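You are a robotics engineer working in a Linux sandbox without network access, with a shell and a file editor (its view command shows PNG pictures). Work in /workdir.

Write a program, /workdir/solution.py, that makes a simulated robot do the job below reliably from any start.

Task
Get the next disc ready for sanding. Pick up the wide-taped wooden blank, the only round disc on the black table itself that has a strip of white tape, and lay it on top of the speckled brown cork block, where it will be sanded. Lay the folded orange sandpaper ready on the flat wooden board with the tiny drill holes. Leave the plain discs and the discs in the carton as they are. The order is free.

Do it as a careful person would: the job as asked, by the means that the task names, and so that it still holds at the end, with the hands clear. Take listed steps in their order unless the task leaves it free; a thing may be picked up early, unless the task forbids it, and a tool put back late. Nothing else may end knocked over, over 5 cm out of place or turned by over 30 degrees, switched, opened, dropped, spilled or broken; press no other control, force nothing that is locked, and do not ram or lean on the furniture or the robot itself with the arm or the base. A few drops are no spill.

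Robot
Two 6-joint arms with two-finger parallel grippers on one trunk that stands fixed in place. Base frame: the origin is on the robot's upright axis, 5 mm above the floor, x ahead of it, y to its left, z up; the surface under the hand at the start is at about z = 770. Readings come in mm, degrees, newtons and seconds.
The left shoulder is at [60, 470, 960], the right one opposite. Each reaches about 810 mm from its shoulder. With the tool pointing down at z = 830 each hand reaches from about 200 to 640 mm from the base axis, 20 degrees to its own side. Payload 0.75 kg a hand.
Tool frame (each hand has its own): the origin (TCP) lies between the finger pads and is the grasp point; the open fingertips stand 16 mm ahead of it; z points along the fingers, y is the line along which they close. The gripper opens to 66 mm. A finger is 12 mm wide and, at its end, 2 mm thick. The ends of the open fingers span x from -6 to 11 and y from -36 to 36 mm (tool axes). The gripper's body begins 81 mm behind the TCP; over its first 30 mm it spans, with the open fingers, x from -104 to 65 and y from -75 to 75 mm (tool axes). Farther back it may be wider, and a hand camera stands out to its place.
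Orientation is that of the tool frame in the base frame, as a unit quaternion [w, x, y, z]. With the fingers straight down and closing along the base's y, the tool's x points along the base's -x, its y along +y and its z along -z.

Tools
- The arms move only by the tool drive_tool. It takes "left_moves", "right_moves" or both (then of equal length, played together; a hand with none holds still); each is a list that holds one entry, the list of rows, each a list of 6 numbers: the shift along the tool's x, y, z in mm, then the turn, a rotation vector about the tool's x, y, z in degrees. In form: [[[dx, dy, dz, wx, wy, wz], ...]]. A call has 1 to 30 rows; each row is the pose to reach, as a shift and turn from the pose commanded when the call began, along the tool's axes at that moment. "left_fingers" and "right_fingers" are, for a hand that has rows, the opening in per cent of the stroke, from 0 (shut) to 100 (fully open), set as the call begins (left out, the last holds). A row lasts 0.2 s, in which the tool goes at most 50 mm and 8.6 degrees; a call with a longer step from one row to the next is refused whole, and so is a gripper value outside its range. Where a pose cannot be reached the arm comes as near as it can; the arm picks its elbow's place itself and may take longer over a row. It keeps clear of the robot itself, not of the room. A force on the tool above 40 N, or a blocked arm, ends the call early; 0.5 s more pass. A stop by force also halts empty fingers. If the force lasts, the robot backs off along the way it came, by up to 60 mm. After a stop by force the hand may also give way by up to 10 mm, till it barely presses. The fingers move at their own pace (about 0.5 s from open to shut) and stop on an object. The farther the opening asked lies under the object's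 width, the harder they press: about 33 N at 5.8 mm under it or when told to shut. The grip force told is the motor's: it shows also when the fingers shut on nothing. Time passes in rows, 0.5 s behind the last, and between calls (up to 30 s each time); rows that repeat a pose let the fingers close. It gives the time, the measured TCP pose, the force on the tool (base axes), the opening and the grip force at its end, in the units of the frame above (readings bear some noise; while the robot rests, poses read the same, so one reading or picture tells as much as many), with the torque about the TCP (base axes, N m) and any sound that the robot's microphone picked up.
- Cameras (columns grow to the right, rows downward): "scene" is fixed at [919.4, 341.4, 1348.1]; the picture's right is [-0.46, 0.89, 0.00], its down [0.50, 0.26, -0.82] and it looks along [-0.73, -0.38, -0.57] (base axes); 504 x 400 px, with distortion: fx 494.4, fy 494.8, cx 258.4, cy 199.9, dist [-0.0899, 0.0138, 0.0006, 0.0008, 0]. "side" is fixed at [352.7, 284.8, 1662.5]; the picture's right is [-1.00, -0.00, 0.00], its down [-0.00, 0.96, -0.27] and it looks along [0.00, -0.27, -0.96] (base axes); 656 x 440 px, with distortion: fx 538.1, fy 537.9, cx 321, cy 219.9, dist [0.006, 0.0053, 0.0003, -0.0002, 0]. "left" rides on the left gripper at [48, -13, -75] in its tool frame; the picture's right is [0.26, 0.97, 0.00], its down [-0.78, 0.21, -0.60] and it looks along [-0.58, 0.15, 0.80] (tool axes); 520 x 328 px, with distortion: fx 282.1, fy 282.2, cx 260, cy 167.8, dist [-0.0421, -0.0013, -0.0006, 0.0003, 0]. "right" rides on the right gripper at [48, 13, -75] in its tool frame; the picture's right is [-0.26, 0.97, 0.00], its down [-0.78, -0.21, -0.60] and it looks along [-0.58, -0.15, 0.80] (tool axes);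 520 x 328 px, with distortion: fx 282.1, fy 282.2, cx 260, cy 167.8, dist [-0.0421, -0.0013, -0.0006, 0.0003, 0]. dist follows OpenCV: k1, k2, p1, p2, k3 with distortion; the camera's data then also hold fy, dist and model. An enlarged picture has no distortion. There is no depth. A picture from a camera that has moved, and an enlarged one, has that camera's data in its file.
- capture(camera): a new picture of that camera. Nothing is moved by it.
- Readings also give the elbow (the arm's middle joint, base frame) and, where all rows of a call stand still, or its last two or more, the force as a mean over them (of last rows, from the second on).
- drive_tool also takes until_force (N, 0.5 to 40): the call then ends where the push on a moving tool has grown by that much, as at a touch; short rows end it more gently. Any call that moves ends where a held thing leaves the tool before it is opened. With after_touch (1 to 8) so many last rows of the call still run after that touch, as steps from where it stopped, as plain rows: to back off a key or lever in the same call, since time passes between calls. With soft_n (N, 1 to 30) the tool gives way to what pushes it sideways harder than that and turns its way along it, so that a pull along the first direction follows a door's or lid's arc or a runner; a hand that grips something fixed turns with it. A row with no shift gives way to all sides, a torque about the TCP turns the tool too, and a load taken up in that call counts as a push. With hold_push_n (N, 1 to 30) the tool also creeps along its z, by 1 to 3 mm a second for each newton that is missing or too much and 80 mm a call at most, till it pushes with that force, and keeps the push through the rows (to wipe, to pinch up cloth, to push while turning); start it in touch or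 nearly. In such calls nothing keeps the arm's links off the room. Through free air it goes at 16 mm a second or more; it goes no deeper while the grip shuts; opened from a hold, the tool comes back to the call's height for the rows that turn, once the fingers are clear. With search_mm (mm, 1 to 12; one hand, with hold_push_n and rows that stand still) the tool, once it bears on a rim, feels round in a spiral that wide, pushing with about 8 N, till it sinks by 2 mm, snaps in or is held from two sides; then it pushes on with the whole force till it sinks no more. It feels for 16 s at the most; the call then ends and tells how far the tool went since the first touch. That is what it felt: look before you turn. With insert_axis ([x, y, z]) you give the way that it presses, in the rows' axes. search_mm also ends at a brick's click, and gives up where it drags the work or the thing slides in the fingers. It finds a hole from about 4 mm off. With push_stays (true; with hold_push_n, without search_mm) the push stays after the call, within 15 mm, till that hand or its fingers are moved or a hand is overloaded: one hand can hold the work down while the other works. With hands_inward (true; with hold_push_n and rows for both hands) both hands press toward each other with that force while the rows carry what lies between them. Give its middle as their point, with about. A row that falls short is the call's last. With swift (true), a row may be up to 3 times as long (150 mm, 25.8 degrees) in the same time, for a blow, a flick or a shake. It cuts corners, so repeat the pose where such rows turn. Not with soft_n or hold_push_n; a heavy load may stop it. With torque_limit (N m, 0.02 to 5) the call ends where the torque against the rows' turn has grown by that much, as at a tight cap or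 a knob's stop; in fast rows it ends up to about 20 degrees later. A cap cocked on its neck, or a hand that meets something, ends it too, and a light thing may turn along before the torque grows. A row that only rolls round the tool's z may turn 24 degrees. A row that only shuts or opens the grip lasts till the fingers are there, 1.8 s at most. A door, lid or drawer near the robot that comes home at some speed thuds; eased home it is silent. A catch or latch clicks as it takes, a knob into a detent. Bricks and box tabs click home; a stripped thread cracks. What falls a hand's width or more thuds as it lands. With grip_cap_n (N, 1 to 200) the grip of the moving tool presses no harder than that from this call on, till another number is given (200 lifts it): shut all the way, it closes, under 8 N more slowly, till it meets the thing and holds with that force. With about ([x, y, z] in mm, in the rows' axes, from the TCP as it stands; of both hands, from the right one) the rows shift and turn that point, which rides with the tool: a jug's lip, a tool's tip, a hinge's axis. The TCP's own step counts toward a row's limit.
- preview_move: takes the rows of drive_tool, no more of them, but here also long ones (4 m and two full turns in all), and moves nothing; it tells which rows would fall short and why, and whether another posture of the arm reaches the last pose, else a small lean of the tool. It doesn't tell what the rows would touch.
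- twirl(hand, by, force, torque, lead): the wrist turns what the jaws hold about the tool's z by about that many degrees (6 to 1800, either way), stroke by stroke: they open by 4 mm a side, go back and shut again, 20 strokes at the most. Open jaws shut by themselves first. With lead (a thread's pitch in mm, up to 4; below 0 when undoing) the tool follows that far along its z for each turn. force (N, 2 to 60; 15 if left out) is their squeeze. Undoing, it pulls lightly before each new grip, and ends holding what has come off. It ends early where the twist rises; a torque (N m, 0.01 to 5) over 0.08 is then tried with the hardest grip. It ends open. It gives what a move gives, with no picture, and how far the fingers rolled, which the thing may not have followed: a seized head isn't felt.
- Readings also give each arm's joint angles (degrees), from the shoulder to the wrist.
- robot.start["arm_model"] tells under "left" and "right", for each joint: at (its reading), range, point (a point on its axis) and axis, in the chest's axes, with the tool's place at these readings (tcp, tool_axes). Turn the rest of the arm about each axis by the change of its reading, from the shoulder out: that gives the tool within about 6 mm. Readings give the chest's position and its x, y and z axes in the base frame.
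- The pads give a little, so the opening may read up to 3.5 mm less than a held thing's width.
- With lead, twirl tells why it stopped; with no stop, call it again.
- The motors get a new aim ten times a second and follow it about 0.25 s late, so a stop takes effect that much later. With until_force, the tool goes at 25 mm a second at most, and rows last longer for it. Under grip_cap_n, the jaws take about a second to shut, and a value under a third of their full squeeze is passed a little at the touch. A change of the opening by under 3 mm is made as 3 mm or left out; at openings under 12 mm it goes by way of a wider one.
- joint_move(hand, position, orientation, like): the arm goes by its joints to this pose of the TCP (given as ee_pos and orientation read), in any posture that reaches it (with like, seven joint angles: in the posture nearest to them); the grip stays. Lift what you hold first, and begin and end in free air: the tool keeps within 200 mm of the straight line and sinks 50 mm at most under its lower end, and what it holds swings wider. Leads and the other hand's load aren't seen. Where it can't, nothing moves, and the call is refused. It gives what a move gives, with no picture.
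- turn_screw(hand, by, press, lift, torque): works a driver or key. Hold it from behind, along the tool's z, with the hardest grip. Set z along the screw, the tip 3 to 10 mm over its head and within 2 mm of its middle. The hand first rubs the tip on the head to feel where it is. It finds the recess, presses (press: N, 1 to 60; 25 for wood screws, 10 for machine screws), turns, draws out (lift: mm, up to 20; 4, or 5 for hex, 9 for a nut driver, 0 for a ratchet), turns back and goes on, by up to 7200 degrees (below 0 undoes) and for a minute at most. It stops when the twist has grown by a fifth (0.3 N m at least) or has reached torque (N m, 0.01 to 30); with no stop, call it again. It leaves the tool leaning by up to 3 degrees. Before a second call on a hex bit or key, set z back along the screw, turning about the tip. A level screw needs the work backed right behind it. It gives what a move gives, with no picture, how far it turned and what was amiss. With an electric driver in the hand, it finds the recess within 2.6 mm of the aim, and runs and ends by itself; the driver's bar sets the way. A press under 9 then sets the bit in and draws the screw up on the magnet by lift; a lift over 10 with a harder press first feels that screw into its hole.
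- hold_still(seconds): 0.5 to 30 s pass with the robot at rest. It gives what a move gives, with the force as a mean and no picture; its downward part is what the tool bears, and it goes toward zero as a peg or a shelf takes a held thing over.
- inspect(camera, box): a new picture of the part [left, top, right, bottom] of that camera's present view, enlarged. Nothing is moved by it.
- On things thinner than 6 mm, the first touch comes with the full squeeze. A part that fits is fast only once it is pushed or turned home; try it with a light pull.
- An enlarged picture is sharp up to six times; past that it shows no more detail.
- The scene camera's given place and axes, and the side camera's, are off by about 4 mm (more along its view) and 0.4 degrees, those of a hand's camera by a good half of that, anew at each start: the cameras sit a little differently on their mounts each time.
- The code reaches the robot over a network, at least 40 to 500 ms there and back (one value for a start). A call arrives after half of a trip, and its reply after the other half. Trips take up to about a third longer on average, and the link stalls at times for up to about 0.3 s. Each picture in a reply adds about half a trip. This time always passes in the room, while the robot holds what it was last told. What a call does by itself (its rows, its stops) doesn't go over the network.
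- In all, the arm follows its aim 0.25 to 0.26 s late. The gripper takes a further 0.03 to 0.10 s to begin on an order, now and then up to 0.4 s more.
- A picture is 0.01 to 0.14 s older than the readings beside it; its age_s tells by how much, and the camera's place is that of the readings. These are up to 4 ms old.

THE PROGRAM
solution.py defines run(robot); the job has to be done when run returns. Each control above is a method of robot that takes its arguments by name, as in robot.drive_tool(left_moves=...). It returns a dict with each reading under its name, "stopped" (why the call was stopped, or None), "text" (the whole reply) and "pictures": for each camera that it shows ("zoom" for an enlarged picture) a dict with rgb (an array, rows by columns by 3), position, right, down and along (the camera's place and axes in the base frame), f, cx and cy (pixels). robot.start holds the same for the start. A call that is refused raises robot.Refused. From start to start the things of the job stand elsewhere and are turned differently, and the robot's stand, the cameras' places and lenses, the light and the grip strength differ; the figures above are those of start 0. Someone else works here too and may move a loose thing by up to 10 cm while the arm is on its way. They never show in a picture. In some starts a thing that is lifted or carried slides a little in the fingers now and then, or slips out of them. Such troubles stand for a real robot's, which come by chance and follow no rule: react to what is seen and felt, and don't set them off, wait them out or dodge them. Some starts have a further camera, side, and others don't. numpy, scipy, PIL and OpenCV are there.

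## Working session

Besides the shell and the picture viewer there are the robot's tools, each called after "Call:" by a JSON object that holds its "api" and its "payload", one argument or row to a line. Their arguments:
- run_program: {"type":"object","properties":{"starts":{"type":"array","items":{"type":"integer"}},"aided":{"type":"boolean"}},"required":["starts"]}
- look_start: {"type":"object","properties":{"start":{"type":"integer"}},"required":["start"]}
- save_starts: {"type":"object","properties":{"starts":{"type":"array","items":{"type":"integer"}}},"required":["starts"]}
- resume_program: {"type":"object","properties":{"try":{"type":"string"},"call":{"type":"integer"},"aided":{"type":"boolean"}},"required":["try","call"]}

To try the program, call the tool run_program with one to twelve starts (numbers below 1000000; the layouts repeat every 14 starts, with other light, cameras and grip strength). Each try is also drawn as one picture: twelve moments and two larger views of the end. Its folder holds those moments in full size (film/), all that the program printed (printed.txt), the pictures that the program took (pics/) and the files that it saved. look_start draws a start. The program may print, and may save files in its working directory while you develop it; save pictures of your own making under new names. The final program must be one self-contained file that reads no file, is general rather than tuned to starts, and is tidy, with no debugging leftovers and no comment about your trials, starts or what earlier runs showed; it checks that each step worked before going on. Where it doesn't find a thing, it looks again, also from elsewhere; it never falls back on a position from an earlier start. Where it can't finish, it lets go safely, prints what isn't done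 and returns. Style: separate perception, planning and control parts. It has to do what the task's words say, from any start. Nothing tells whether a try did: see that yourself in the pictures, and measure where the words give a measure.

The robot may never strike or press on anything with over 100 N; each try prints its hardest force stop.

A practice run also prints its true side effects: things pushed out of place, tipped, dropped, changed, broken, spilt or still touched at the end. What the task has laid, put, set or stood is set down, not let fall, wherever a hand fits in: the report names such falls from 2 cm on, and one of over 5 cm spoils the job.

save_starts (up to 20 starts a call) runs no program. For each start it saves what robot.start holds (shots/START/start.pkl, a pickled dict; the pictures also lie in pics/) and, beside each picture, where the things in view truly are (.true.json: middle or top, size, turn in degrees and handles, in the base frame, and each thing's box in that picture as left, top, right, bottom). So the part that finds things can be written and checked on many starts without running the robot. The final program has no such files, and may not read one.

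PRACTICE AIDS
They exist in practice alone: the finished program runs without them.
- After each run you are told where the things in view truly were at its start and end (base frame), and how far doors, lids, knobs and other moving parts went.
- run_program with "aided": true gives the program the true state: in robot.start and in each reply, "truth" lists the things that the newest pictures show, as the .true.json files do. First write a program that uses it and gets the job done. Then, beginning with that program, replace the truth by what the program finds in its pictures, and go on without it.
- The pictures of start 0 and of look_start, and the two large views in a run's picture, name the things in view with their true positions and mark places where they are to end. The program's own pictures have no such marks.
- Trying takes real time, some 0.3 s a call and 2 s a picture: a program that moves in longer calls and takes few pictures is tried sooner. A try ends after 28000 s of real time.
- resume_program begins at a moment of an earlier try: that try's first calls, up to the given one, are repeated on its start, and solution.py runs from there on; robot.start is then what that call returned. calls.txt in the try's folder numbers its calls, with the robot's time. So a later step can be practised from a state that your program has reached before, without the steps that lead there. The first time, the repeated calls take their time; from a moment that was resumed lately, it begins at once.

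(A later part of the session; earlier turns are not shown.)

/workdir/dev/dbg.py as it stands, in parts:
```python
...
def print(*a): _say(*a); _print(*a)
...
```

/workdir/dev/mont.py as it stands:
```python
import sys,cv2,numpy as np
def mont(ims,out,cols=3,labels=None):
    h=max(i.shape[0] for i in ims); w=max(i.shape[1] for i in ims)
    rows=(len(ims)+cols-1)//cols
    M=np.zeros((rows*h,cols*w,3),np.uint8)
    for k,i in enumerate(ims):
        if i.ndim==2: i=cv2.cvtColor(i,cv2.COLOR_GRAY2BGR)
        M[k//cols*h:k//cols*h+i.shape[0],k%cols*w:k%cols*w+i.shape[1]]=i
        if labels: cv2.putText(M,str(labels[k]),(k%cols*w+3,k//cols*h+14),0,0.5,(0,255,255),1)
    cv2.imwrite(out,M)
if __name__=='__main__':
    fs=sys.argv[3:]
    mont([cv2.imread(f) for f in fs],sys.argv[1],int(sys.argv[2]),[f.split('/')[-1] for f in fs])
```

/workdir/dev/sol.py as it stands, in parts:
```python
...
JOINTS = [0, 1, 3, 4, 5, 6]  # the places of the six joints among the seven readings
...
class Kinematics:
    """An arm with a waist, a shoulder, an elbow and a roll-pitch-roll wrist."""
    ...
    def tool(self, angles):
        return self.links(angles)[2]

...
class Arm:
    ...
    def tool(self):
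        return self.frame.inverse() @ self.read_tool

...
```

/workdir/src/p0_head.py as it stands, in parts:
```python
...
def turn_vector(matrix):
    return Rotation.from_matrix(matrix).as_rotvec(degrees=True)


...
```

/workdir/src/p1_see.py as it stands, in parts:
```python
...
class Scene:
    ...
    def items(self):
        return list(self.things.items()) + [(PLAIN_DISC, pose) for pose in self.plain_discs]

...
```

```bash
cd /workdir; cat src/p3_ctrl.py; cat dev/dbg.py; cat dev/replay.py; cat dev/mk.sh
```

```text
# ---------------------------------------------------------------------------------------------
# Control
# ---------------------------------------------------------------------------------------------

SIDES = {"left": 1, "right": -1}
THINGS = (BOARD, CORK, PAPER, DISC, CARTON)
ATTEMPTS = 14
PARKING = (240, 470, 1070)  # of the left hand; mirrored for the right
LOOKOUTS = (((330, 250, 1060), 18), ((330, 90, 1000), 18), ((400, 170, 1020), 0))


class Setback(Exception):
    """A step did not work; the job is taken up again from a new look at the table."""


class Refusal(Setback):
    """The robot refused a move and has not moved."""


class Arm:
    """Moves one arm, making up for the lag of its joints and for the error of its readings."""

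    def __init__(self, robot, side):
        self.robot, self.side, self.reading = robot, side, robot.start
        self.kinematics = Kinematics(robot.start, side)
        self.command = self.read_tool
        self.frame = ORIGIN  # takes a pose in the scene to the reading at which the tool is there
        self.trim = np.zeros((3, 6))  # further lead for joints that go back, rest or go forth
        self.load = None  # corners of the held thing in the tool frame
        self.parked = False

    @property
    def read_tool(self):
        w, *xyz = self.reading[f"{self.side}_orientation"]
        return Pose(np.array(self.reading[f"{self.side}_ee_pos"], float),
                    Rotation.from_quat([*xyz, w]).as_matrix())

    @property
    def tool(self):
        return self.frame.inverse() @ self.read_tool

    @property
    def angles(self):
        rounded = np.array(self.reading[f"{self.side}_joint angles"], float)[JOINTS]
        exact = self.kinematics.nearest(self.read_tool, rounded)
        return exact if exact is not None and np.abs(exact - rounded).max() < 1 else rounded

    @property
    def width(self):
        return float(self.reading[f"{self.side}_grip_width"])

    def _call(self, control, **arguments):
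        self.parked = False
        try:
            self.reading = control(**arguments)
        except self.robot.Refused as refusal:
            raise Refusal(f"a move was refused: {refusal}") from refusal
        if self.reading["stopped"] or "out of reach" in self.reading["text"]:
            self.command = self.read_tool
            raise Setback(f"a move ended early: {self.reading['stopped'] or 'out of reach'}")

    def _drive(self, poses, **fingers):
        rows = [self.command]
        for pose in poses:
            last = rows[-1]
            count = 1 + int(np.max(np.divide(last.gap(pose), (45, 8))))
            rows += [last.toward(pose, (i + 1) / count) for i in range(count)]
        for first in range(1, len(rows), 30):
            batch = rows[first:first + 30]
            steps = [self.command.inverse() @ pose for pose in batch]
            moves = [[np.r_[step.at, turn_vector(step.axes)].round(3).tolist() for step in steps]]
            self._call(self.robot.drive_tool, **{f"{self.side}_moves": moves}, **fingers)
            self.command = batch[-1]

    def _aim(self, angles, direction):
        """The pose to command for the joints to come to rest at these angles."""
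        return self.kinematics.tool(angles + self.kinematics.lead(angles, direction)
                                    + self.trim[direction + 1, range(6)])

    def swing(self, angles, splits=2):
        """Goes through free air by the joints, in shorter stages if the whole way is refused."""
        aim = self._aim(angles, np.sign(angles - self.angles).astype(int))
        *xyz, w = Rotation.from_matrix(aim.axes).as_quat().tolist()
        try:
            self._call(self.robot.joint_move, hand=self.side, position=aim.at.tolist(),
                       orientation=[w, *xyz], like=np.insert(angles, 2, 0).tolist())
        except Refusal:
            if not splits:
                raise
            self.swing((self.angles + angles) / 2, splits - 1)
            self.swing(angles, splits - 1)
        else:
            self.command, self.frame = aim, ORIGIN

    def follow(self, path, free=True):
        """Follows a joint path; its first row only takes up the slack of the joints."""
        steps = np.diff(path, axis=0)
        ways = (np.sign(steps) * (np.abs(steps) > 0.1 / len(steps))).astype(int)
        aims = [self._aim(angles, way) for angles, way in zip(path, [ways[0], *ways])]
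        self._drive(aims + aims[-1:] * 2)
        if free:
            moved = np.abs(steps[-3:].sum(axis=0)) > 0.8
            miss = np.clip(path[-1] - self.angles, -0.6, 0.6)
            self.trim[ways[-1] + 1, range(6)] += 0.4 * miss * moved

    def move(self, poses, step, free=True):
        """Goes along straight lines through poses in the scene, by about a step in each row."""
        path = self.kinematics.line(self.angles, [self.frame @ pose for pose in poses], step)
        if path is None:
            raise Setback("a pose is out of reach")
        self.follow(path, free)

    def touch_down(self, pose, press):
        """Lowers the hand past a pose until the surface there is felt to hold it up."""
        for depth in press + np.arange(0, 10, 3):
            target = pose.shifted(-UP * depth)
            self.move([target], 5, free=False)
            if self.tool.at[2] - target.at[2] > press / 2:
                return

    def set_fingers(self, opening):
        self._drive([self.command] * 3, **{f"{self.side}_fingers": 100 * opening / STROKE})

    def rise(self):
        """Takes the hand up over everything on the table."""
        if self.read_tool.at[2] < TABLE_GUESS + CARTON.height + 70:
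            self.follow(self.angles + np.outer(np.linspace(0, 1, 7), RAISE), free=False)

    def stand_at(self, at, lean=0.0):
        pose = Pose(np.array(at, float) * (1, SIDES[self.side], 1), turn((0, 180 + lean, 0)))
        self.swing(max(self.kinematics.postures(pose), key=lambda angles: angles[4]))

    def park(self):
        if not self.parked:
            self.stand_at(PARKING)
            self.parked = True

    def screens(self):
        """Solids around the arm and its load, where they are in the scene."""
        tool = self.read_tool
        solids = self.kinematics.solids(self.angles, self.width)
        if self.load is not None:
            solids.append(padded(tool(self.load), 15))
        return [solid + self.tool.at - tool.at for solid in solids]


class Lookout:
    """Takes the pictures and keeps the scene up to date."""

    def __init__(self, robot, arms):
        self.robot, self.arms, self.scene = robot, arms, Scene()
        self.scene_shift = None  # of the scene camera from its given place
        self.disc_handled = False

    def _screens(self):
        return [solid for arm in self.arms.values() for solid in arm.screens()]

    def _enlarged(self, camera, area, split):
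        """A picture of an area of the table, stitched from split by split enlargements."""
        whole = View(self.robot.start["pictures"][camera], self.scene.table_z)
        size = np.array(whole.size[::-1])
        places = whole.project(box(*area.T, self.scene.table_z + np.array([0, 140]))).clip(0, size)
        span = size * np.clip(np.max(np.ptp(places, axis=0) / size), 0.3, 1)
        corner = np.clip((places.min(axis=0) + places.max(axis=0) - span) / 2, 0, size - span)
        tiles = []
        for cell in product(range(split), repeat=2):
            edges = corner + span * (np.array([[-0.03], [1.03]]) + cell) / split
            reply = self.robot.inspect(camera=camera,
                                       box=edges.clip(0, size).astype(int).ravel().tolist())
            tiles.append(reply["pictures"]["zoom"])
        return View(stitched(tiles), self.scene.table_z, self._screens())

    def _scene_view(self, area=WORK_AREA, split=2):
        view = self._enlarged("scene", area, split)
        if self.scene_shift is None:
            self.scene.table_z, self.scene_shift = find_level(view)
        view.pose = view.pose.shifted(self.scene_shift)
        if len(self.scene.seams[1]) == 0:
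            self.scene.seams = find_seams(view, self.scene.table_z)
        return view

    def _hand_view(self, arm, held=None):
        picture = self.robot.capture(camera=arm.side)["pictures"][arm.side]
        screens = finger_solids(arm.width) + ([padded(arm.load, 3)] if held is DISC else [])
        view = View(picture, self.scene.table_z, [arm.read_tool(solid) for solid in screens])
        view.pose = arm.frame.inverse() @ view.pose
        return view.hiding(grown(view.maps["orange"] > 1, 5)) if held is PAPER else view

    def _further_views(self, held):
        if "side" in self.robot.start["pictures"]:
            yield self._enlarged("side", WORK_AREA, 2)
        for arm in self.arms.values():
            if not arm.parked:
                yield self._hand_view(arm, held)
                return
        for (at, lean), side in product(LOOKOUTS, ("right", "left")):
            self.arms[side].stand_at(at, lean)
            view = self._hand_view(self.arms[side])
            self.arms[side].park()
            yield view

    def _take_in(self, view):
        for shape in THINGS:
            if shape not in self.scene.things and (pose := find(view, self.scene, shape)):
                self.scene.things[shape] = pose
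        if DISC not in self.scene.things and self.disc_handled:
            if pose := find_upturned_disc(view, self.scene):
                self.scene.things[DISC] = pose
        return all(shape in self.scene.things for shape in THINGS)

    def survey(self, held=None):
        """Finds everything anew, from further viewpoints too while something is missing."""
        scene, view = self.scene, self._scene_view()
        scene.things = {shape: pose for shape, pose in scene.things.items() if shape is held
                        or (held or shape is CARTON) and not has_left(view, scene, shape)}
        if not self._take_in(view):
            for other in self._further_views(held):
                if self._take_in(aligned(other, scene.without(held))):
                    break
        if held is None:
            if DISC in scene.things:
                scene.plain_discs = [pose for pose in find_plain_discs(view, scene)
                                     if pose.gap(scene.things[DISC])[0] > DISC_WIDTH / 2]
            scene.clutter = find_clutter(view, scene)
        return scene

    def orient(self, arm, anchor, held=None):
        """Finds by its camera where a hand is beside a thing; false if things are not as known."""
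        scene, view = self.scene.without(held), self._hand_view(arm, held)
        motion = register(view, scene, anchor)
        if motion is None:
            return False
        view.pose = motion.inverse() @ view.pose
        if any(has_left(view, scene, shape) for shape, pose in scene.things.items()
               if shape is not CARTON and pose.gap(scene.things[anchor])[0] < 150):
            return False
        arm.frame = arm.frame @ motion
        return True

    def disturbed(self, anchor, held=None):
        """Whether the scene camera shows that something around a thing has been moved."""
        scene = self.scene.without(held)
        view = self._scene_view(square(scene.things[anchor].at, 150), 1)
        return any(has_left(view, scene, shape) for shape in scene.things)


class Transfer:
    """Carries out one plan."""

    def __init__(self, plan, arm, lookout):
        self.plan, self.job, self.arm, self.lookout = plan, plan.job, arm, lookout
        self.start = lookout.scene.things[plan.job.shape]

    def _planner(self):
        return Planner(self.job, self.lookout.scene, {self.arm.side: self.arm.kinematics})

    def _holds(self):
        least, most = self.job.held_width
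        return self.arm.load is not None and least < self.arm.width < most

    def _check_hold(self):
        if not self._holds():
            raise Setback(f"the {self.job.shape.name} is not in the fingers")

    def _approach(self):
        arm, job, grasp = self.arm, self.job, self.start @ self.plan.grip
        arm.swing(self.plan.angles + RAISE)
        arm.follow(np.linspace(arm.angles, self.plan.angles, 9))
        if not self.lookout.orient(arm, job.shape) or self.lookout.disturbed(job.shape):
            raise Setback(f"things are not as surveyed at the {job.shape.name}")
        near = stood_off(grasp, job.near)
        for _ in range(3):
            arm.move([near], 12)
            if not self.lookout.orient(arm, job.shape):
                raise Setback(f"the {job.shape.name} is not before the fingers")
            distance, angle = arm.tool.gap(near)
            if distance < 5 and angle < 2:
                break

    def _grasp(self):
        arm, job, grasp = self.arm, self.job, self.start @ self.plan.grip
        if job.press:
            arm.touch_down(grasp, job.press)
            self.lookout.disc_handled = True
        else:
            arm.set_fingers(job.opening)
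            arm.move([grasp], 6)
        arm.set_fingers(0)
        arm.load = self.plan.grip.inverse()(job.shape.corners)
        self._check_hold()

    def _carry(self, goal):
        lifted, over = self._planner().carry(self.arm.tool, self.plan.grip, goal)
        self.arm.move([lifted], 8)
        self._check_hold()
        self.arm.move([over], 16)
        self._check_hold()

    def _deliver(self):
        """Brings the thing over its goal, following the base if that is moved, and gives the goal."""
        arm, job, lookout, goal = self.arm, self.job, self.lookout, self.plan.goal
        self._carry(goal)
        if lookout.scene.base_of(goal) is None:
            return goal
        for _ in range(3):
            if not lookout.disturbed(job.base, job.shape) and lookout.orient(arm, job.base, job.shape):
                return goal
            self._carry(self.start)
            if job.base not in lookout.survey(held=job.shape).things:
                break
            planner = self._planner()
            goal = planner.laying(arm.side, arm.angles, self.plan.grip, planner.on_base())[1]
            if goal is None:
                break
            self._carry(goal)
        raise Setback(f"the {job.base.name} is not where the hand can find it")

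    def _lay(self, goal):
        arm, job, tool = self.arm, self.job, goal @ self.plan.grip
        arm.move([tool.shifted(UP * 10)], 6)
        if job.press:
            arm.touch_down(tool, job.press / 2)
        else:
            arm.move([tool.shifted(-UP)], 4, free=False)
        arm.set_fingers(job.release)
        arm.load = None

    def _put_down(self):
        planner = self._planner()
        goals = planner.on_table() + [self.start] * int(
            planner.obstacles.free_radius(self.start.at[None])[0] > 20)
        goal = planner.laying(self.arm.side, self.arm.angles, self.plan.grip, goals)[1] or self.start
        self._carry(goal)
        self._lay(goal)

    def _let_go(self):
        if self.arm.load is not None:
            self.arm.load = None
            self.arm.set_fingers(self.job.release)

    def _withdraw(self):
        tool = self.arm.tool
        self.arm.move([stood_off(tool, self.job.near)], 7, free=False)

    def run(self):
        """Gives whether every step worked; the hand ends open and high either way."""
        worked = attempt(self._approach, self._grasp, lambda: self._lay(self._deliver()))
        if self._holds():
            attempt(self._put_down)
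        for step in (self._let_go, self._withdraw, self.arm.rise, lambda: self.arm.set_fingers(STROKE)):
            attempt(step)
        return worked


def attempt(*steps):
    try:
        for step in steps:
            step()
    except Setback as setback:
        print(f"Setback: {setback}.")
        return False
    return True


def run(robot):
    arms = {side: Arm(robot, side) for side in SIDES}
    kinematics = {side: arm.kinematics for side, arm in arms.items()}
    lookout = Lookout(robot, arms)
    failed = {job: [] for job in JOBS}
    idle_looks = 0
    for attempts_left in range(ATTEMPTS, -1, -1):
        attempt(*(arm.park for arm in arms.values()))
        attempt(lookout.survey)
        scene = lookout.scene
        waiting = [job for job in JOBS if not is_done(job, scene)]
        if not waiting or not attempts_left or idle_looks > 1:
            break
        plans = (Planner(job, scene, kinematics).plan(failed[job])
                 for job in sorted(waiting, key=lambda job: len(failed[job]) // 3)
                 if job.shape in scene.things and job.base in scene.things)
        plan = next(filter(None, plans), None)
        if plan is None:
            idle_looks += 1
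        elif not Transfer(plan, arms[plan.side], lookout).run():
            failed[plan.job].append(plan)
    for job in waiting:
        print(f"Not done: the {job.shape.name} is not seen to lie well on the {job.base.name}.")
    if not waiting:
        print("Done: the taped disc lies on the cork block and the sandpaper on the drilled board.")


# ======== DEBUG WRAPPER ========
import pickle, time, traceback
_LOG=[]; _TXT=[]
np.set_printoptions(precision=1,suppress=True,linewidth=200)
def _say(*a): _TXT.append(' '.join(str(x) for x in a))
class _Rec:
    def __init__(s,r): s._r=r; s.start=r.start; s.Refused=r.Refused; s.n=0
    def __getattr__(s,name):
        f=getattr(s._r,name)
        def g(**kw):
            try: r=f(**kw)
            except s.Refused as e: _LOG.append((name,kw,None)); _say('   refused',name,e,kw if name=='joint_move' else ''); raise
            s.n+=1; _LOG.append((name,kw,r))
            if r.get('stopped') or 'sound' in r['text'] or 'hear' in r['text']: _say('   #',s.n,name,'STOP',r.get('stopped'),[l for l in r['text'].split('\n') if not l.startswith(('left','right','chest','clock'))])
            return r
        return g
def _wrap(cls,name,after):
    f=getattr(cls,name)
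    def g(self,*a,**k):
        t=time.process_time(); r=f(self,*a,**k); _say('#%d'%len(_LOG),name,after(self,r,*a,**k),'(%.1fs)'%(time.process_time()-t)); return r
    setattr(cls,name,g)
def _mv(s,r,poses,step,free=True):
    return f"{s.side} to {poses[-1].at} err {s.tool.at-poses[-1].at} rot {turn_vector(poses[-1].axes.T@s.tool.axes)} F {np.array(s.reading[s.side+'_wrist_force'])} w {s.width} t {s.reading['clock']}"
_wrap(Arm,'move',_mv)
_wrap(Arm,'set_fingers',lambda s,r,o:f"{o} -> {s.width} {s.reading[s.side+'_finger_force']} at {s.tool.at}")
_wrap(Lookout,'survey',lambda s,r,held=None:f"z {r.table_z:.1f} shift {s.scene_shift} "+' '.join(f"{k.name[:5]} {p.at} {p.yaw:.0f};" for k,p in r.items())+f' clutter {len(r.clutter)} seams {len(r.seams[1])}')
_wrap(Lookout,'orient',lambda s,r,arm,anchor,held=None:f"{anchor.name} {r} tool-read {arm.tool.at-arm.read_tool.at} rot {turn_vector(arm.frame.axes.T)}")
_wrap(Lookout,'disturbed',lambda s,r,anchor,held=None:f"{r}")
_wrap(Planner,'plan',lambda s,r,f:r and f"{s.job.shape.name} {r.side} cost {r.cost:.1f} az {bearing(r.grip.axes[:,2]) if s.job.shape is PAPER else r.grip.yaw:.0f} dip {-np.degrees(np.arcsin(r.grip.axes[2,2])):.0f} q {r.angles.round()} goal {r.goal.at} {r.goal.yaw:.0f}")
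_hl=has_left
def has_left(view,scene,shape):
    r=_hl(view,scene,shape)
    if r: j=judge(view,shape,scene.things[shape],2); _say('   has_left',shape.name,'%.2f %.2f'%(j.shown,j.match))
    return r
_run=run
_print=print
def print(*a): _say(*a); _print(*a)
def run(robot):
    try: _run(_Rec(robot))
    except Exception as e: _say(traceback.format_exc()); _print("CRASH",repr(e))
    finally:
        pickle.dump((robot.start,_LOG),open('log.pkl','wb')); open('trace.txt','w').write('\n'.join(_TXT)+'\n')
# python3 replay.py run [first_call last_call]
from dv import *
import sol
class End(BaseException): pass
class Fake:
    class Refused(Exception): pass
    def __init__(s,run):
        s.start,s.log=pickle.load(open(f'/workdir/runs/{run}/log.pkl','rb')); s.n=0
    def __getattr__(s,name):
        def g(**kw):
            if s.n>=len(s.log): raise End()
            n,k,r=s.log[s.n]
            if n!=name:
                if name=='joint_move' and n=='drive_tool': raise s.Refused('replayed')
                print('diverged at',s.n,name,n); raise End()
            s.n+=1
            if r is None: raise s.Refused('replayed')
            return r
        return g
def replay(run,a=0,b=999,hook=None):
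    R=Fake(run); ims=[]; lab=[]; keep=[]
    reg,tk,ds=sol.register,sol.Lookout._take_in,sol.Lookout.disturbed
    def small(im): return cv2.resize(im,None,fx=520/im.shape[1],fy=520/im.shape[1],interpolation=cv2.INTER_AREA) if im.shape[1]>520 else im
    def register(view,scene,anchor,*x,**k):
        m=reg(view,scene,anchor,*x,**k)
        if a<=R.n<=b:
            M=m or ORIGIN; keep.append((R.n,copy.copy(view),replace(scene,things=dict(scene.things)),anchor))
            sm=seam_marks(view,scene,scene.things[anchor].at,300,M,2)
            ims.append(small(show(view,[(s,M@p) for s,p in scene.items()],sm.places))); lab.append(f'{R.n} reg {anchor.name} {m is not None}')
        return m
    def take(self,view):
        r=tk(self,view)
        if a<=R.n<=b:
            keep.append((R.n,view,replace(self.scene,things=dict(self.scene.things)),None))
            im=show(view)
            for s,p in self.scene.items():
                for u in view.project(outline(view,s,p)[0]):
                    if abs(u).max()<5000: cv2.circle(im,tuple(np.round(u).astype(int).tolist()),1,(0,255,0) if s is not PLAIN_DISC else (255,0,255),-1)
            ims.append(small(im)); lab.append(f'{R.n} survey missing {[s.name for s in THINGS if s not in self.scene.things]}')
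        return r
    sol.register,sol.Lookout._take_in=register,take
    try: sol.run(R)
    except End: pass
    except Exception as e: print('EXC',repr(e))
    sol.register,sol.Lookout._take_in=reg,tk
    return ims,lab,keep
if __name__=='__main__':
    ims,lab,keep=replay(sys.argv[1],*map(int,sys.argv[2:]))
    print(lab); mont(ims[:12],'m.png',3,lab)
#!/bin/bash
cd /workdir && cat src/p[0-9]*.py > dev/sol.py && cat dev/sol.py dev/dbg.py $@ > solution.py
python3 dev/lint.py dev/sol.py
```

```bash
cd /workdir/dev; cat ../runs/010_start6/trace.txt | cut -c1-220 | head -40; python3 replay.py 010_start6 15 26; cat dv.py
```

```text
#6 survey z 776.4 shift [-4.8  3.4 -6.6] drill [ 337.7 -112.5  776.4] 104; cork  [438.2 190.9 776.4] 151; sandp [ 589.2 -138.4  776.4] 16; taped [422.3 -66.4 776.4] 0; carto [ 576.6 -309.2  776.4] 7; plain [566.1 -92.9 7
#6 plan sandpaper right cost 4.3 az -30 dip 40 q [ 52.  36.  87. -62.  52.  40.] goal [ 337.7 -112.5  794.9] -16 (1.2s)
#9 orient sandpaper True tool-read [-19.8  12.4  -6.3] rot [-1.3 -1.3  4.5] (0.3s)
#10 disturbed False (0.0s)
#11 move right to [ 539.4 -126.8  833.2] err [-1.2 -0.3 -3. ] rot [0.1 0.1 0. ] F [-12.6 -14.2   4.3] w 66.0 t 18.8 (0.0s)
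#12 orient sandpaper True tool-read [-20.4  11.   -4. ] rot [-1.3 -1.   4.6] (0.3s)
#13 move right to [ 539.4 -126.8  833.2] err [-0.  -0.5 -1.6] rot [-0.3  0.4  0.2] F [-14.5 -15.9   3.3] w 66.0 t 20.8 (0.0s)
#14 orient sandpaper True tool-read [-20.3  10.8  -3.7] rot [-1.3 -1.   4.6] (0.2s)
#15 set_fingers 30 -> 29.9 0.1 at [ 540.1 -127.8  832.2] (0.0s)
#16 move right to [ 564.7 -132.9  811.3] err [-0.1 -0.8 -0.5] rot [-0.3  0.3 -0.2] F [-14.7 -13.    6.3] w 29.9 t 25.1 (0.0s)
#17 set_fingers 0 -> 1.3 32.9 at [ 564.9 -133.2  810.9] (0.0s)
#18 move right to [ 564.9 -133.2  859.9] err [-0.4  0.5 -2.9] rot [-0.2  0.2 -0. ] F [-1.9 -2.1 -8.2] w 1.3 t 29.3 (0.0s)
#19 move right to [320.1 -94.6 859.8] err [-1.5 -0.6 -0.8] rot [-0.3  0.4 -0.2] F [ -6.8 -20.8   2.3] w 1.3 t 33.8 (0.0s)
#20 disturbed False (0.0s)
#21 orient drilled board False tool-read [-24.1  -6.1  -8.5] rot [-1.3 -1.   4.6] (0.2s)
#22 move right to [318.6 -95.3 860. ] err [-0.5 -0.1 -1.3] rot [ 0.   0.1 -0.3] F [ 3.3 10.2 -1.3] w 1.3 t 35.9 (0.0s)
#23 move right to [ 564.7 -132.9  859.8] err [-1.4 -0.5 -2.5] rot [-0.4  0.1  0.5] F [-15.4 -13.4   3.5] w 1.3 t 40.4 (0.0s)
#27 survey z 776.4 shift [-4.8  3.4 -6.6] drill [ 337.7 -112.5  776.4] 104; cork  [438.2 190.9 776.4] 151; sandp [ 589.2 -138.4  776.4] 16; taped [422.3 -66.4 776.4] 0; carto [ 576.6 -309.2  776.4] 7; plain [566.1 -92.9 
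#28 move right to [ 563.3 -133.4  860. ] err [0.6 0.  0.8] rot [ 0.1 -0.1 -0. ] F [15.1 12.8 -8.4] w 1.3 t 42.9 (0.0s)
#29 move right to [320.1 -94.6 859.8] err [-0.1 -0.7  0.7] rot [-0.3  0.2 -0. ] F [ -7.6 -21.8   1.7] w 1.3 t 47.4 (0.0s)
#30 disturbed False (0.0s)
#31 orient drilled board False tool-read [-24.1  -5.9  -8.4] rot [-1.3 -1.   4.6] (0.2s)
#32 move right to [320.  -95.3 860. ] err [-0.4  0.  -0.9] rot [-0.2  0.1 -0.2] F [ 1.6  5.3 -2.2] w 1.3 t 49.6 (0.0s)
#33 move right to [ 564.7 -132.9  859.8] err [-1.6  0.7  0.3] rot [ 0.1  0.2 -0.3] F [-15.4 -13.9   3.5] w 1.3 t 54.1 (0.0s)
#37 survey z 776.4 shift [-4.8  3.4 -6.6] drill [ 337.7 -112.5  776.4] 104; cork  [438.2 190.9 776.4] 151; sandp [ 589.2 -138.4  776.4] 16; taped [422.3 -66.4 776.4] 0; carto [ 576.6 -309.2  776.4] 7; plain [566.1 -92.9 
#38 move right to [ 563.2 -132.2  859.8] err [-0.3  0.3  0.3] rot [-0.1 -0.1  0.3] F [-1.6 -2.  -0.9] w 1.3 t 56.7 (0.0s)
#39 move right to [320.1 -94.6 859.8] err [1.8 2.  0.9] rot [-0.2 -0.1 -0.2] F [ -7.4 -21.2   1.8] w 1.3 t 61.2 (0.0s)
#40 disturbed False (0.0s)
#41 orient drilled board False tool-read [-24.3  -5.8  -8.5] rot [-1.3 -1.   4.6] (0.3s)
#42 move right to [321.9 -92.7 859.9] err [-0.5 -0.   0.6] rot [ 0.1  0.3 -0.4] F [ -5.9 -12.5  -2.8] w 1.3 t 63.4 (0.0s)
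#43 move right to [ 564.7 -132.9  859.8] err [-0.2 -1.7 -1.1] rot [ 0.   0.1 -0.1] F [-16.  -13.    2.9] w 1.3 t 67.9 (0.0s)
#47 survey z 776.4 shift [-4.8  3.4 -6.6] drill [ 337.7 -112.5  776.4] 104; cork  [438.2 190.9 776.4] 151; sandp [ 589.2 -138.4  776.4] 16; taped [422.3 -66.4 776.4] 0; carto [ 576.6 -309.2  776.4] 7; plain [566.1 -92.9 
#48 move right to [ 564.6 -134.5  859.8] err [-0.1  1.   1.2] rot [-0.3 -0.  -0.2] F [ 5.   1.8 -7.5] w 1.3 t 70.5 (0.0s)
#49 move right to [320.1 -94.6 859.8] err [-0.1  1.5  1.5] rot [-0.2 -0.   0.1] F [ -7.5 -22.1   1.5] w 1.3 t 74.9 (0.0s)
Setback: the drilled board is not where the hand can find it.
#50 move right to [320.  -93.1 859.9] err [-0.3 -0.4 -1.6] rot [0.3 0.2 0.1] F [ -5.6 -15.5   3. ] w 1.3 t 76.5 (0.0s)
#51 move right to [ 564.7 -132.9  859.8] err [ 0.8 -0.1 -2.4] rot [-0.3  0.2 -0. ] F [-15.7 -13.3   3.8] w 1.3 t 80.9 (0.0s)
#52 move right to [ 564.7 -132.9  821.3] err [-0.2  1.5 -0.9] rot [-0.3  0.2  0.7] F [-0.7 -1.3  5.4] w 1.3 t 83.6 (0.0s)
#53 move right to [ 564.7 -132.9  810.3] err [0.7 1.8 2.7] rot [-0.1 -0.3  0.6] F [3.6 3.5 5.4] w 1.3 t 85.5 (0.0s)
#54 set_fingers 24 -> 24.2 0.0 at [ 566.  -130.9  812.5] (0.0s)
Setback: the drilled board is not where the hand can find it.
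Done: the taped disc lies on the cork block and the sandpaper on the drilled board.
['21 reg drilled board False']
import pickle,json,glob,os,time,sys
from sol import *
from mont import mont
np.set_printoptions(precision=1,suppress=True,linewidth=200)
def tthings(s):
    T={}
    for f in glob.glob(f'/workdir/shots/{s}/pics/*.true.json'):
        for t in json.load(open(f))['things']:
            if t['name']=='scrap backing board' and 'top' not in t: continue
            T[t['name']]=t
    return tposes(T)
def tposes(T):
    o={}
    D=T['wide-taped wooden blank']; z=D['foot_top_z'][0]
    o[DISC]=Pose.upright([*D['centre'][:2],z])
    k=T['sanding block']; o[CORK]=Pose.upright([*k['centre'][:2],z],k['yaw'])
    b=T['scrap backing board']; o[BOARD]=Pose.upright([*b['top'][:2],z],b['yaw'])
    p=T['folded sandpaper']; C=np.array(p['corners']); lo=C[np.argsort(C[:,2])]; v=lo[:2].mean(0)-lo[2:].mean(0)
    o[PAPER]=Pose.upright([*C.mean(0)[:2],z],bearing(v)-90)
    return o
def rpose(r,side):
    q=r[side+'_orientation']; return Pose(np.array(r[side+'_ee_pos'],float),Rotation.from_quat([*q[1:],q[0]]).as_matrix())
def show(view,items=(),marks=None):
    m=view.maps
    im=np.dstack([np.clip(m['light']*60,0,255),np.clip(m['light']*60+15*m['warm'],0,255),np.clip(m['light']*60+30*m['warm']+30*m['orange'],0,255)]).astype(np.uint8)
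    im[view.blind]=im[view.blind]//2+np.array([50,0,0],np.uint8)
    im=np.ascontiguousarray(im)
    for sh,p in items:
        for u in view.project(outline(view,sh,p)[0]):
            if abs(u).max()<5000: cv2.circle(im,tuple(np.round(u).astype(int).tolist()),0,(0,255,0),-1)
    if marks is not None:
        for u in marks: cv2.circle(im,tuple(np.round(u).astype(int).tolist()),1,(0,0,255),-1)
    return im
```

View /workdir/dev/m.png

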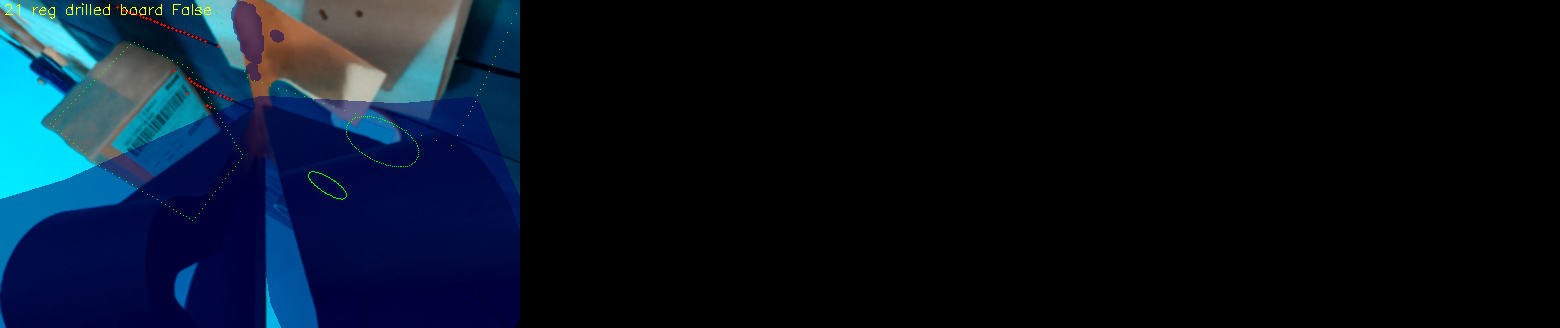

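```bash
cd /workdir/dev; grep -l "E.pkl" *.py; python3 -c "
import pickle
E=pickle.load(open('E.pkl','rb')); print(type(E),len(E)); 
x=E[0] if isinstance(E,list) else list(E.items())[0]; print(x)"; cat t4.py | head -60; ls ../runs/004_start0 ../runs/005_start0; wc -l ../runs/00[2-5]*/calls.txt
```

```text
t2.py
<class 'list'> 148
(0, 'left', array([56.9, 39.8,  0. , 68.2,  1.4, 66.3, 53.1]), Pose(at=array([353. ,  12.9, 860.4]), axes=array([[-0.99770853,  0.05771105,  0.03531467],
       [ 0.05413676,  0.99401015, -0.09493695],
       [-0.04058205, -0.09280758, -0.9948567 ]])), Pose(at=array([352.50183002,   9.36057062, 860.35392965]), axes=array([[-0.99773422,  0.06033815,  0.02976129],
       [ 0.05821449,  0.99600648, -0.06769173],
       [-0.03372683, -0.06580581, -0.9972623 ]])), 386, np.float64(0.99))
from dv import *
from scipy.optimize import least_squares
def paper(p):
    L,e,ly,lz,f0,f1,h1,f2,h2=p
    lf=lambda *s: np.array([(x,y,z) for x in(-L/2,L/2) for y,z in s])
    return Shape('p',(lf((e,0),(f0,0),(f1,h1)),lf((f1,h1),(f0,0),(f2,h2)),lf((f2,h2),(f2+.3,h2-.3),(ly,lz))),'orange',360)
def cork(p):
    L,W,H,c=p
    return Shape('c',(np.vstack([block(L,W-2*c,H-2*c)+c*UP,block(L-2*c,W,H-2*c)+c*UP,block(L-2*c,W-2*c,H)]),),'warm',180)
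def board(p): return Shape('b',(block(*p),),'warm',180)
def disc(p): return Shape('d',(np.array([p[0]/2*heading(a)+z*UP for a in range(0,360,10) for z in (p[1],3)]),),'pale',0)
ims=[]
for mk,p0,sh,nm in((paper,[64,24.5,16.3,31,-21,-24.5,3.5,-22.5,7],PAPER,'folded'),(cork,[110,62,30,1.5],CORK,'sanding'),(board,[130,90,18],BOARD,'scrap'),(disc,[50,.5],DISC,'wide')):
  V=[]
  for s in [0,1,2,4,6,9,11,12]:
    L=pickle.load(open(f'../runs/004_start{s}/log.pkl','rb')); T=tthings(s); z=T[DISC].at[2]
    Z=[r['pictures']['zoom'] for tag,r,kw in L if tag.startswith('z75 '+nm)][0]
    v=View(Z,z); c=search(v,sh,z,square(T[sh].at,30))[0]
    f=max([fit(v,mk(p0),Pose.upright(a,T[sh].yaw),reach=12) for a in (c.at,T[sh].at)],key=lambda f:f.match)
    V.append([v,f.pose,Z])
  p=np.array(p0,float)
  for it in range(3):
    M=[trace(v,sh.colour,*outline(v,mk(p),q),8).places for v,q,_ in V]
    def res(x):
        S=mk(x[:len(p)]); R=[]
        for k,(v,q,_) in enumerate(V):
            d=x[len(p)+3*k:][:3]; P=Pose.upright(q.at+[d[0],d[1],0],q.yaw+d[2])
            H=[cv2.convexHull(v.project(P(a)).astype(np.float32)) for a in S.parts]
            R+= [max(cv2.pointPolygonTest(h,tuple(u),True) for h in H) for u in M[k]]
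        return np.r_[R,(x[:len(p)]-p0)*.5]
    r=least_squares(lambda y:res(y-100),np.r_[p,np.zeros(24)]+100,loss='soft_l1',f_scale=.5,diff_step=2e-4,max_nfev=30); x=r.x-100
    p=x[:len(p)]
    for k,e in enumerate(V): d=x[len(p)+3*k:][:3]; e[1]=Pose.upright(e[1].at+[d[0],d[1],0],e[1].yaw+d[2])
  print(nm,p.round(2).tolist(),np.median(abs(r.fun)),[round(judge(v,mk(p),q).match,2) for v,q,_ in V])
  for k in (1,3,5,7):
    v,q,Z=V[k]; im=Z['rgb'][:,:,::-1].copy()
    for u in v.project(outline(v,mk(p),q)[0]): cv2.circle(im,tuple(np.round(u).astype(int).tolist()),1,(0,255,0),-1)
    e=(v.maps[sh.colour]>1); im[grown(e,1)&~e]=(255,0,255)
    ims.append(im[30:370,40:460])
mont(ims[:12],'m.png',4)
../runs/004_start0:
calls.txt
film
film.png
log.pkl
pics
printed.txt
solution.py

../runs/005_start0:
calls.txt
film
film.png
log.pkl
pics
printed.txt
solution.py
   34 ../runs/002_start0/calls.txt
   42 ../runs/003_start0/calls.txt
  101 ../runs/004_start0/calls.txt
  100 ../runs/004_start1/calls.txt
  109 ../runs/004_start11/calls.txt
  106 ../runs/004_start12/calls.txt
   99 ../runs/004_start2/calls.txt
  105 ../runs/004_start4/calls.txt
  100 ../runs/004_start6/calls.txt
  105 ../runs/004_start9/calls.txt
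  102 ../runs/005_start0/calls.txt
   84 ../runs/005_start1/calls.txt
   84 ../runs/005_start2/calls.txt
   84 ../runs/005_start3/calls.txt
 1255 total
```

```bash
cd /workdir/dev; cat t2.py; cat t3.py | head -50
```

```text
from dv import *
ims=[];E=[]
for s in [0,1,2,4,6,9,11,12]:
    L=pickle.load(open(f'../runs/004_start{s}/log.pkl','rb')); T=tthings(s); z=T[DISC].at[2]
    Z=[r['pictures']['zoom'] for tag,r,kw in L if tag.startswith('z150 wide')][0]
    v=View(Z,z); f=fit(v,DISC,min(search(v,DISC,z,square(T[DISC].at,30)),key=lambda p:p.gap(T[DISC])[0]))
    n,o=find_seams(v,z); o=o+(T[DISC].at-f.pose.at)@n
    print(s,'seams',round(bearing(n),2),o-T[DISC].at@n,f.pose.at-T[DISC].at,f.match)
    k=0
    for tag,r,kw in L:
        if tag!='hand': continue
        cam=kw['cam']; i=k%12; k+=1
        if cam=='right' and i>8: continue
        tp=rpose(kw['arm'],cam)
        v=View(r['pictures'][cam],z,[tp(x) for x in finger_solids(kw['arm'][cam+'_grip_width'])])
        A=DISC if np.linalg.norm(tp.at[:2]-T[DISC].at[:2])<np.linalg.norm(tp.at[:2]-T[PAPER].at[:2]) else PAPER
        t=time.time(); c=search(v,A,z,square(T[A].at,45))
        if not c: print('  none',cam,i); continue
        M,marks=register(v,T,(n,o),A,c[0].at-T[A].at)
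        true=M.inverse()@tp
        e=turn_vector(tp.axes.T@true.axes)
        E.append((s,cam,np.array(kw['arm'][cam+'_joint angles']),tp,true,len(marks.points),judge(v,A,M@T[A]).match))
        if s in (0,1,6): print('  ',cam,i,A.name[:5],'dp',true.at-tp.at,'dR(tool)',e,'dR(base)',tp.axes@e,'n',len(marks.points),'rms %.2f'%np.std(marks.misses(v,M)),'m %.2f'%judge(v,A,M@T[A]).match,'%.2fs'%(time.time()-t))
        if s==1: ims.append(show(v,[(a,M@b) for a,b in T.items()],v.project(M(marks.points))[::2]))
mont(ims[:12],'m.png',3)
pickle.dump(E,open('E.pkl','wb'))
from dv import *
ims=[]
for s in [0,1,2,4,6,9,11,12]:
    L=pickle.load(open(f'../runs/004_start{s}/log.pkl','rb')); T=tthings(s); z=T[DISC].at[2]
    out=[]
    for sh,nm in((PAPER,'folded'),(DISC,'wide'),(CORK,'sanding'),(BOARD,'scrap')):
      for zz in ('z75 ','z150 '):
        Z=[r['pictures']['zoom'] for tag,r,kw in L if tag.startswith(zz+nm)][0]
        v=View(Z,z); c=search(v,sh,z,square(T[sh].at,30)); f=fit(v,sh,c[0],rise=20)
        out.append(f'{f.pose.at[2]-z:5.1f} {wrapped(f.pose.yaw-T[sh].yaw,sh.period or 1):4.1f} m{f.match:.2f}')
        if sh is PAPER and zz=='z75 ':
            im=Z['rgb'][:,:,::-1].copy()
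            for u in v.project(outline(v,sh,f.pose)[0]): cv2.circle(im,tuple(np.round(u).astype(int).tolist()),0,(0,255,0),-1)
            ims.append(cv2.resize(im[60:330,110:400],None,fx=1.4,fy=1.4))
    print(s,' | '.join(out))
mont(ims,'m.png',4)
```

```bash
cd /workdir/dev; cat > j1.py <<'E'
from dv import *
from collections import defaultdict
E=pickle.load(open('E.pkl','rb')); G=defaultdict(list)
for s,cam,q,tp,tr,n,m in E:
    if m>.7: G[s,cam].append((q[JOINTS],tp,tr))
def err(a,b): return np.r_[b.at-a.at,turn_vector(b.axes@a.axes.T)]
for (s,cam),L in G.items():
    st=pickle.load(open(f'../shots/{s}/start.pkl','rb')); K=Kinematics(st,cam)
    A=[];b=[]
    for q,tp,tr in L:
        T=K.tool(q); J=np.array([err(T,K.tool(q+.01*e))/.01 for e in np.eye(6)]).T
        C=np.zeros((6,6)); C[:3,:3]=C[3:,3:]=T.axes
        A.append(np.c_[J,C]); b.append(err(tp,tr))
    A=np.array(A); b=np.array(b); W=1/np.array([1.5,1.5,1.5,.5,.5,.5])
    P=np.diag(1/np.array([3]*6+[2]*3+[.3]*3)**2.)
    Aw=(A*W[:,None]).reshape(-1,12); x=np.linalg.solve(Aw.T@Aw+P,Aw.T@(b*W).ravel())
    r=b-A@x
    print(s,cam,len(L),'dq',x[:6],'cam',x[6:9],'raw rms',np.sqrt((b**2).mean(0)),'res',np.sqrt((r**2).mean(0)))
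    if s==6:
        for (q,_,_),bb,rr in zip(L,b,r): print('    ',q,bb,rr)
E
python3 j1.py
```

```text
0 left 7 dq [-0.2  0.7 -1.6  0.7  1.6 -1.1] cam [ 1.  -0.7 -0.9] raw rms [1.3 1.9 2.7 1.2 0.9 0.9] res [1.1 1.4 1.8 0.9 0.7 0.6]
0 right 9 dq [ 1.8 -1.5  1.4 -4.1 -2.2  2.8] cam [-2.4  1.1  8.6] raw rms [4.5 8.8 3.8 1.4 4.  1.2] res [2.5 2.5 3.8 1.  1.  0.9]
1 left 9 dq [ 0.2  0.7 -1.6  0.2  0.7  0.7] cam [1.6 1.  5.2] raw rms [6.  8.5 3.  1.2 0.3 1.3] res [3.2 4.5 4.3 1.4 0.6 0.8]
1 right 8 dq [ 0.6  0.2  0.  -2.3 -0.3  0.3] cam [-3.3 -1.   3. ] raw rms [2.9 4.5 4.3 1.4 1.8 1.2] res [0.7 1.4 0.8 0.7 0.5 0.8]
2 left 7 dq [-0.1  0.   0.3  0.9 -0.9 -0.5] cam [-0.9  0.8  0. ] raw rms [0.7 2.6 1.6 1.1 0.7 0.2] res [0.5 0.7 1.  0.4 0.5 0.1]
2 right 9 dq [-0.7 -0.3 -0.4  0.8  2.2  2.2] cam [-0.   0.2  3.8] raw rms [1.7 6.  2.4 1.2 2.  2.8] res [0.9 2.  2.6 0.4 0.3 0.3]
4 left 7 dq [ 0.2  1.7 -2.5 -1.7  3.   0.4] cam [-0.4 -1.  -0.5] raw rms [3.4 1.3 2.8 2.9 0.6 0.6] res [0.7 0.6 1.1 0.3 0.3 0.2]
4 right 7 dq [ 0.1  1.7 -2.4 -1.2  2.1 -1.1] cam [ 1.6  0.4 -1.4] raw rms [2.8 3.5 5.2 2.1 0.8 1.6] res [1.4 0.8 1.2 0.5 0.7 0.6]
6 left 8 dq [-1.3  2.2 -5.6  1.8  6.8  0.1] cam [-1.  -0.2 -0. ] raw rms [4.8 6.9 5.7 2.1 3.6 1.5] res [1.4 2.8 1.9 1.4 0.7 1.4]
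     [ 51.4  52.8  43.2   1.2  70.8 -73.8] [5.6 7.  5.5 1.4 4.4 0.5] [ 3.  -0.7  1.   0.3  0.6 -0.8]
     [ 57.1  47.1  53.4  -6.   69.  -19.6] [4.5 8.8 4.9 0.9 3.5 1.3] [-1.   2.8  0.1 -0.5  0.5 -1. ]
     [ 53.7  49.   46.9   1.6  69.6 -18.2] [4.5 7.6 5.7 1.3 3.6 1.1] [ 0.3  1.   0.9  0.1  0.4 -0.3]
     [53.5 52.  44.1  2.7 72.2 32.7] [4.6 7.3 7.7 1.9 4.  1.6] [ 0.3 -0.1  2.6  0.3  1.1  0.3]
     [57.4 48.9 45.4 -1.3 72.7 39.3] [5.  6.8 6.  2.  3.7 1.8] [-0.2 -0.8  1.2  0.2  0.9  0. ]
     [55.1 52.4 36.1  0.1 81.7 -7.9] [4.3 5.3 7.  2.2 3.8 1.6] [ 1.9 -3.7  1.7  0.8  0.7  0.2]
     [58.2 53.1 40.4 -2.7 73.2 37.9] [5.4 6.7 5.  2.1 3.6 2. ] [ 0.4 -1.9  0.8  0.2  0.8  0.1]
     [41.8 54.  48.4 35.5 36.6 51.3] [ 4.1 -4.9  0.8  3.6  2.3  1.9] [ 1.  -5.8 -3.9  3.8 -0.8  3.7]
6 right 9 dq [ 1.5 -1.7  2.5 -2.1 -3.7 -1.5] cam [-0.3 -2.4  6.6] raw rms [3.6 4.7 4.2 1.8 3.7 3.4] res [1.1 1.4 1.  0.6 0.5 0.5]
     [49.7 25.6 85.   0.5 55.2 47. ] [-3.6  2.7 -2.1  1.8 -3.6  3.9] [ 0.1 -1.7  0.5  0.7  0.   0.2]
     [48.5 36.3 72.3  0.9 67.4 16.9] [-2.9  5.7 -3.   0.4 -3.6  3.1] [-1.   0.8  0.  -0.8 -0.3 -0.6]
     [48.7 29.8 80.1 -2.6 60.  84.5] [-5.   3.6 -2.5  1.7 -3.8  4.4] [-0.4 -1.4  0.1  0.7 -0.1  0.5]
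     [46.1 32.9 73.2  3.1 66.3 -9.1] [-1.9  5.4 -4.4  0.7 -3.9  3.4] [-0.6 -0.4 -1.4 -0.1 -0.6 -0.1]
     [ 46.9  35.5  67.7  -3.3  69.6 -58.8] [-2.1  7.8 -1.1  0.  -3.5  2.9] [-1.7 -0.9  0.6 -0.3 -0.4 -0.8]
     [51.8 33.9 81.5 -6.3 54.2 46.9] [-4.3  6.1 -0.5  1.3 -3.1  4.1] [-0.8  0.6  0.7 -0.   0.1 -0.2]
     [47.2 38.1 69.9  1.4 66.5 78.4] [-4.8  2.9 -2.5  2.1 -3.7  4.4] [-0.5 -2.4  0.3  1.1  0.1  0.8]
     [ 26.1  19.9 109.2  75.4  12.9 -39.9] [-3.7  0.5 -8.1 -3.3 -3.8  1.4] [ 2.1  2.2 -1.7  0.6 -1.1  0.1]
     [ 21.8  19.  102.1  43.9  30.2  -4.4] [-2.4  3.1 -7.1 -2.4 -4.4  1.3] [ 1.4  0.5 -1.9 -0.  -0.6 -0.4]
9 left 8 dq [-0.   0.3 -0.  -0.1  0.1  6.5] cam [-3.3  0.3  2.3] raw rms [2.1 2.6 4.8 1.  1.8 6.4] res [0.6 1.2 1.5 0.7 0.5 0.6]
9 right 9 dq [-1.6 -1.4  0.2  4.6  1.4 -1.2] cam [-0.6 -2.1 10.2] raw rms [9.4 7.1 4.2 2.3 3.7 1.9] res [3.2 2.3 2.6 0.9 1.  0.7]
11 left 9 dq [ 0.3 -0.1  0.8  0.2 -1.7 -1. ] cam [ 2.1 -1.8 -1.6] raw rms [3.9 4.6 1.3 0.8 1.2 1.3] res [0.8 1.2 1.4 0.4 0.6 0.4]
11 right 8 dq [ 2.  -0.1 -0.3 -3.4 -1.9  3.8] cam [ 0.6 -0.6  3.8] raw rms [ 5.1 14.2  3.1  1.2  3.8  1.1] res [1.8 2.6 3.5 0.7 0.5 0.6]
12 left 7 dq [-0.2  0.5 -1.4  0.8  1.2 -4.3] cam [ 1.4 -2.6  0. ] raw rms [1.  3.9 2.6 1.  0.5 4. ] res [0.6 1.4 0.8 0.7 0.4 0.8]
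12 right 9 dq [-0.4  0.1 -0.4  0.1  1.2  3.7] cam [-0.1  0.5  0.7] raw rms [1.7 4.  2.8 1.4 1.8 3.8] res [1.6 0.7 2.  0.7 0.8 0.4]
```

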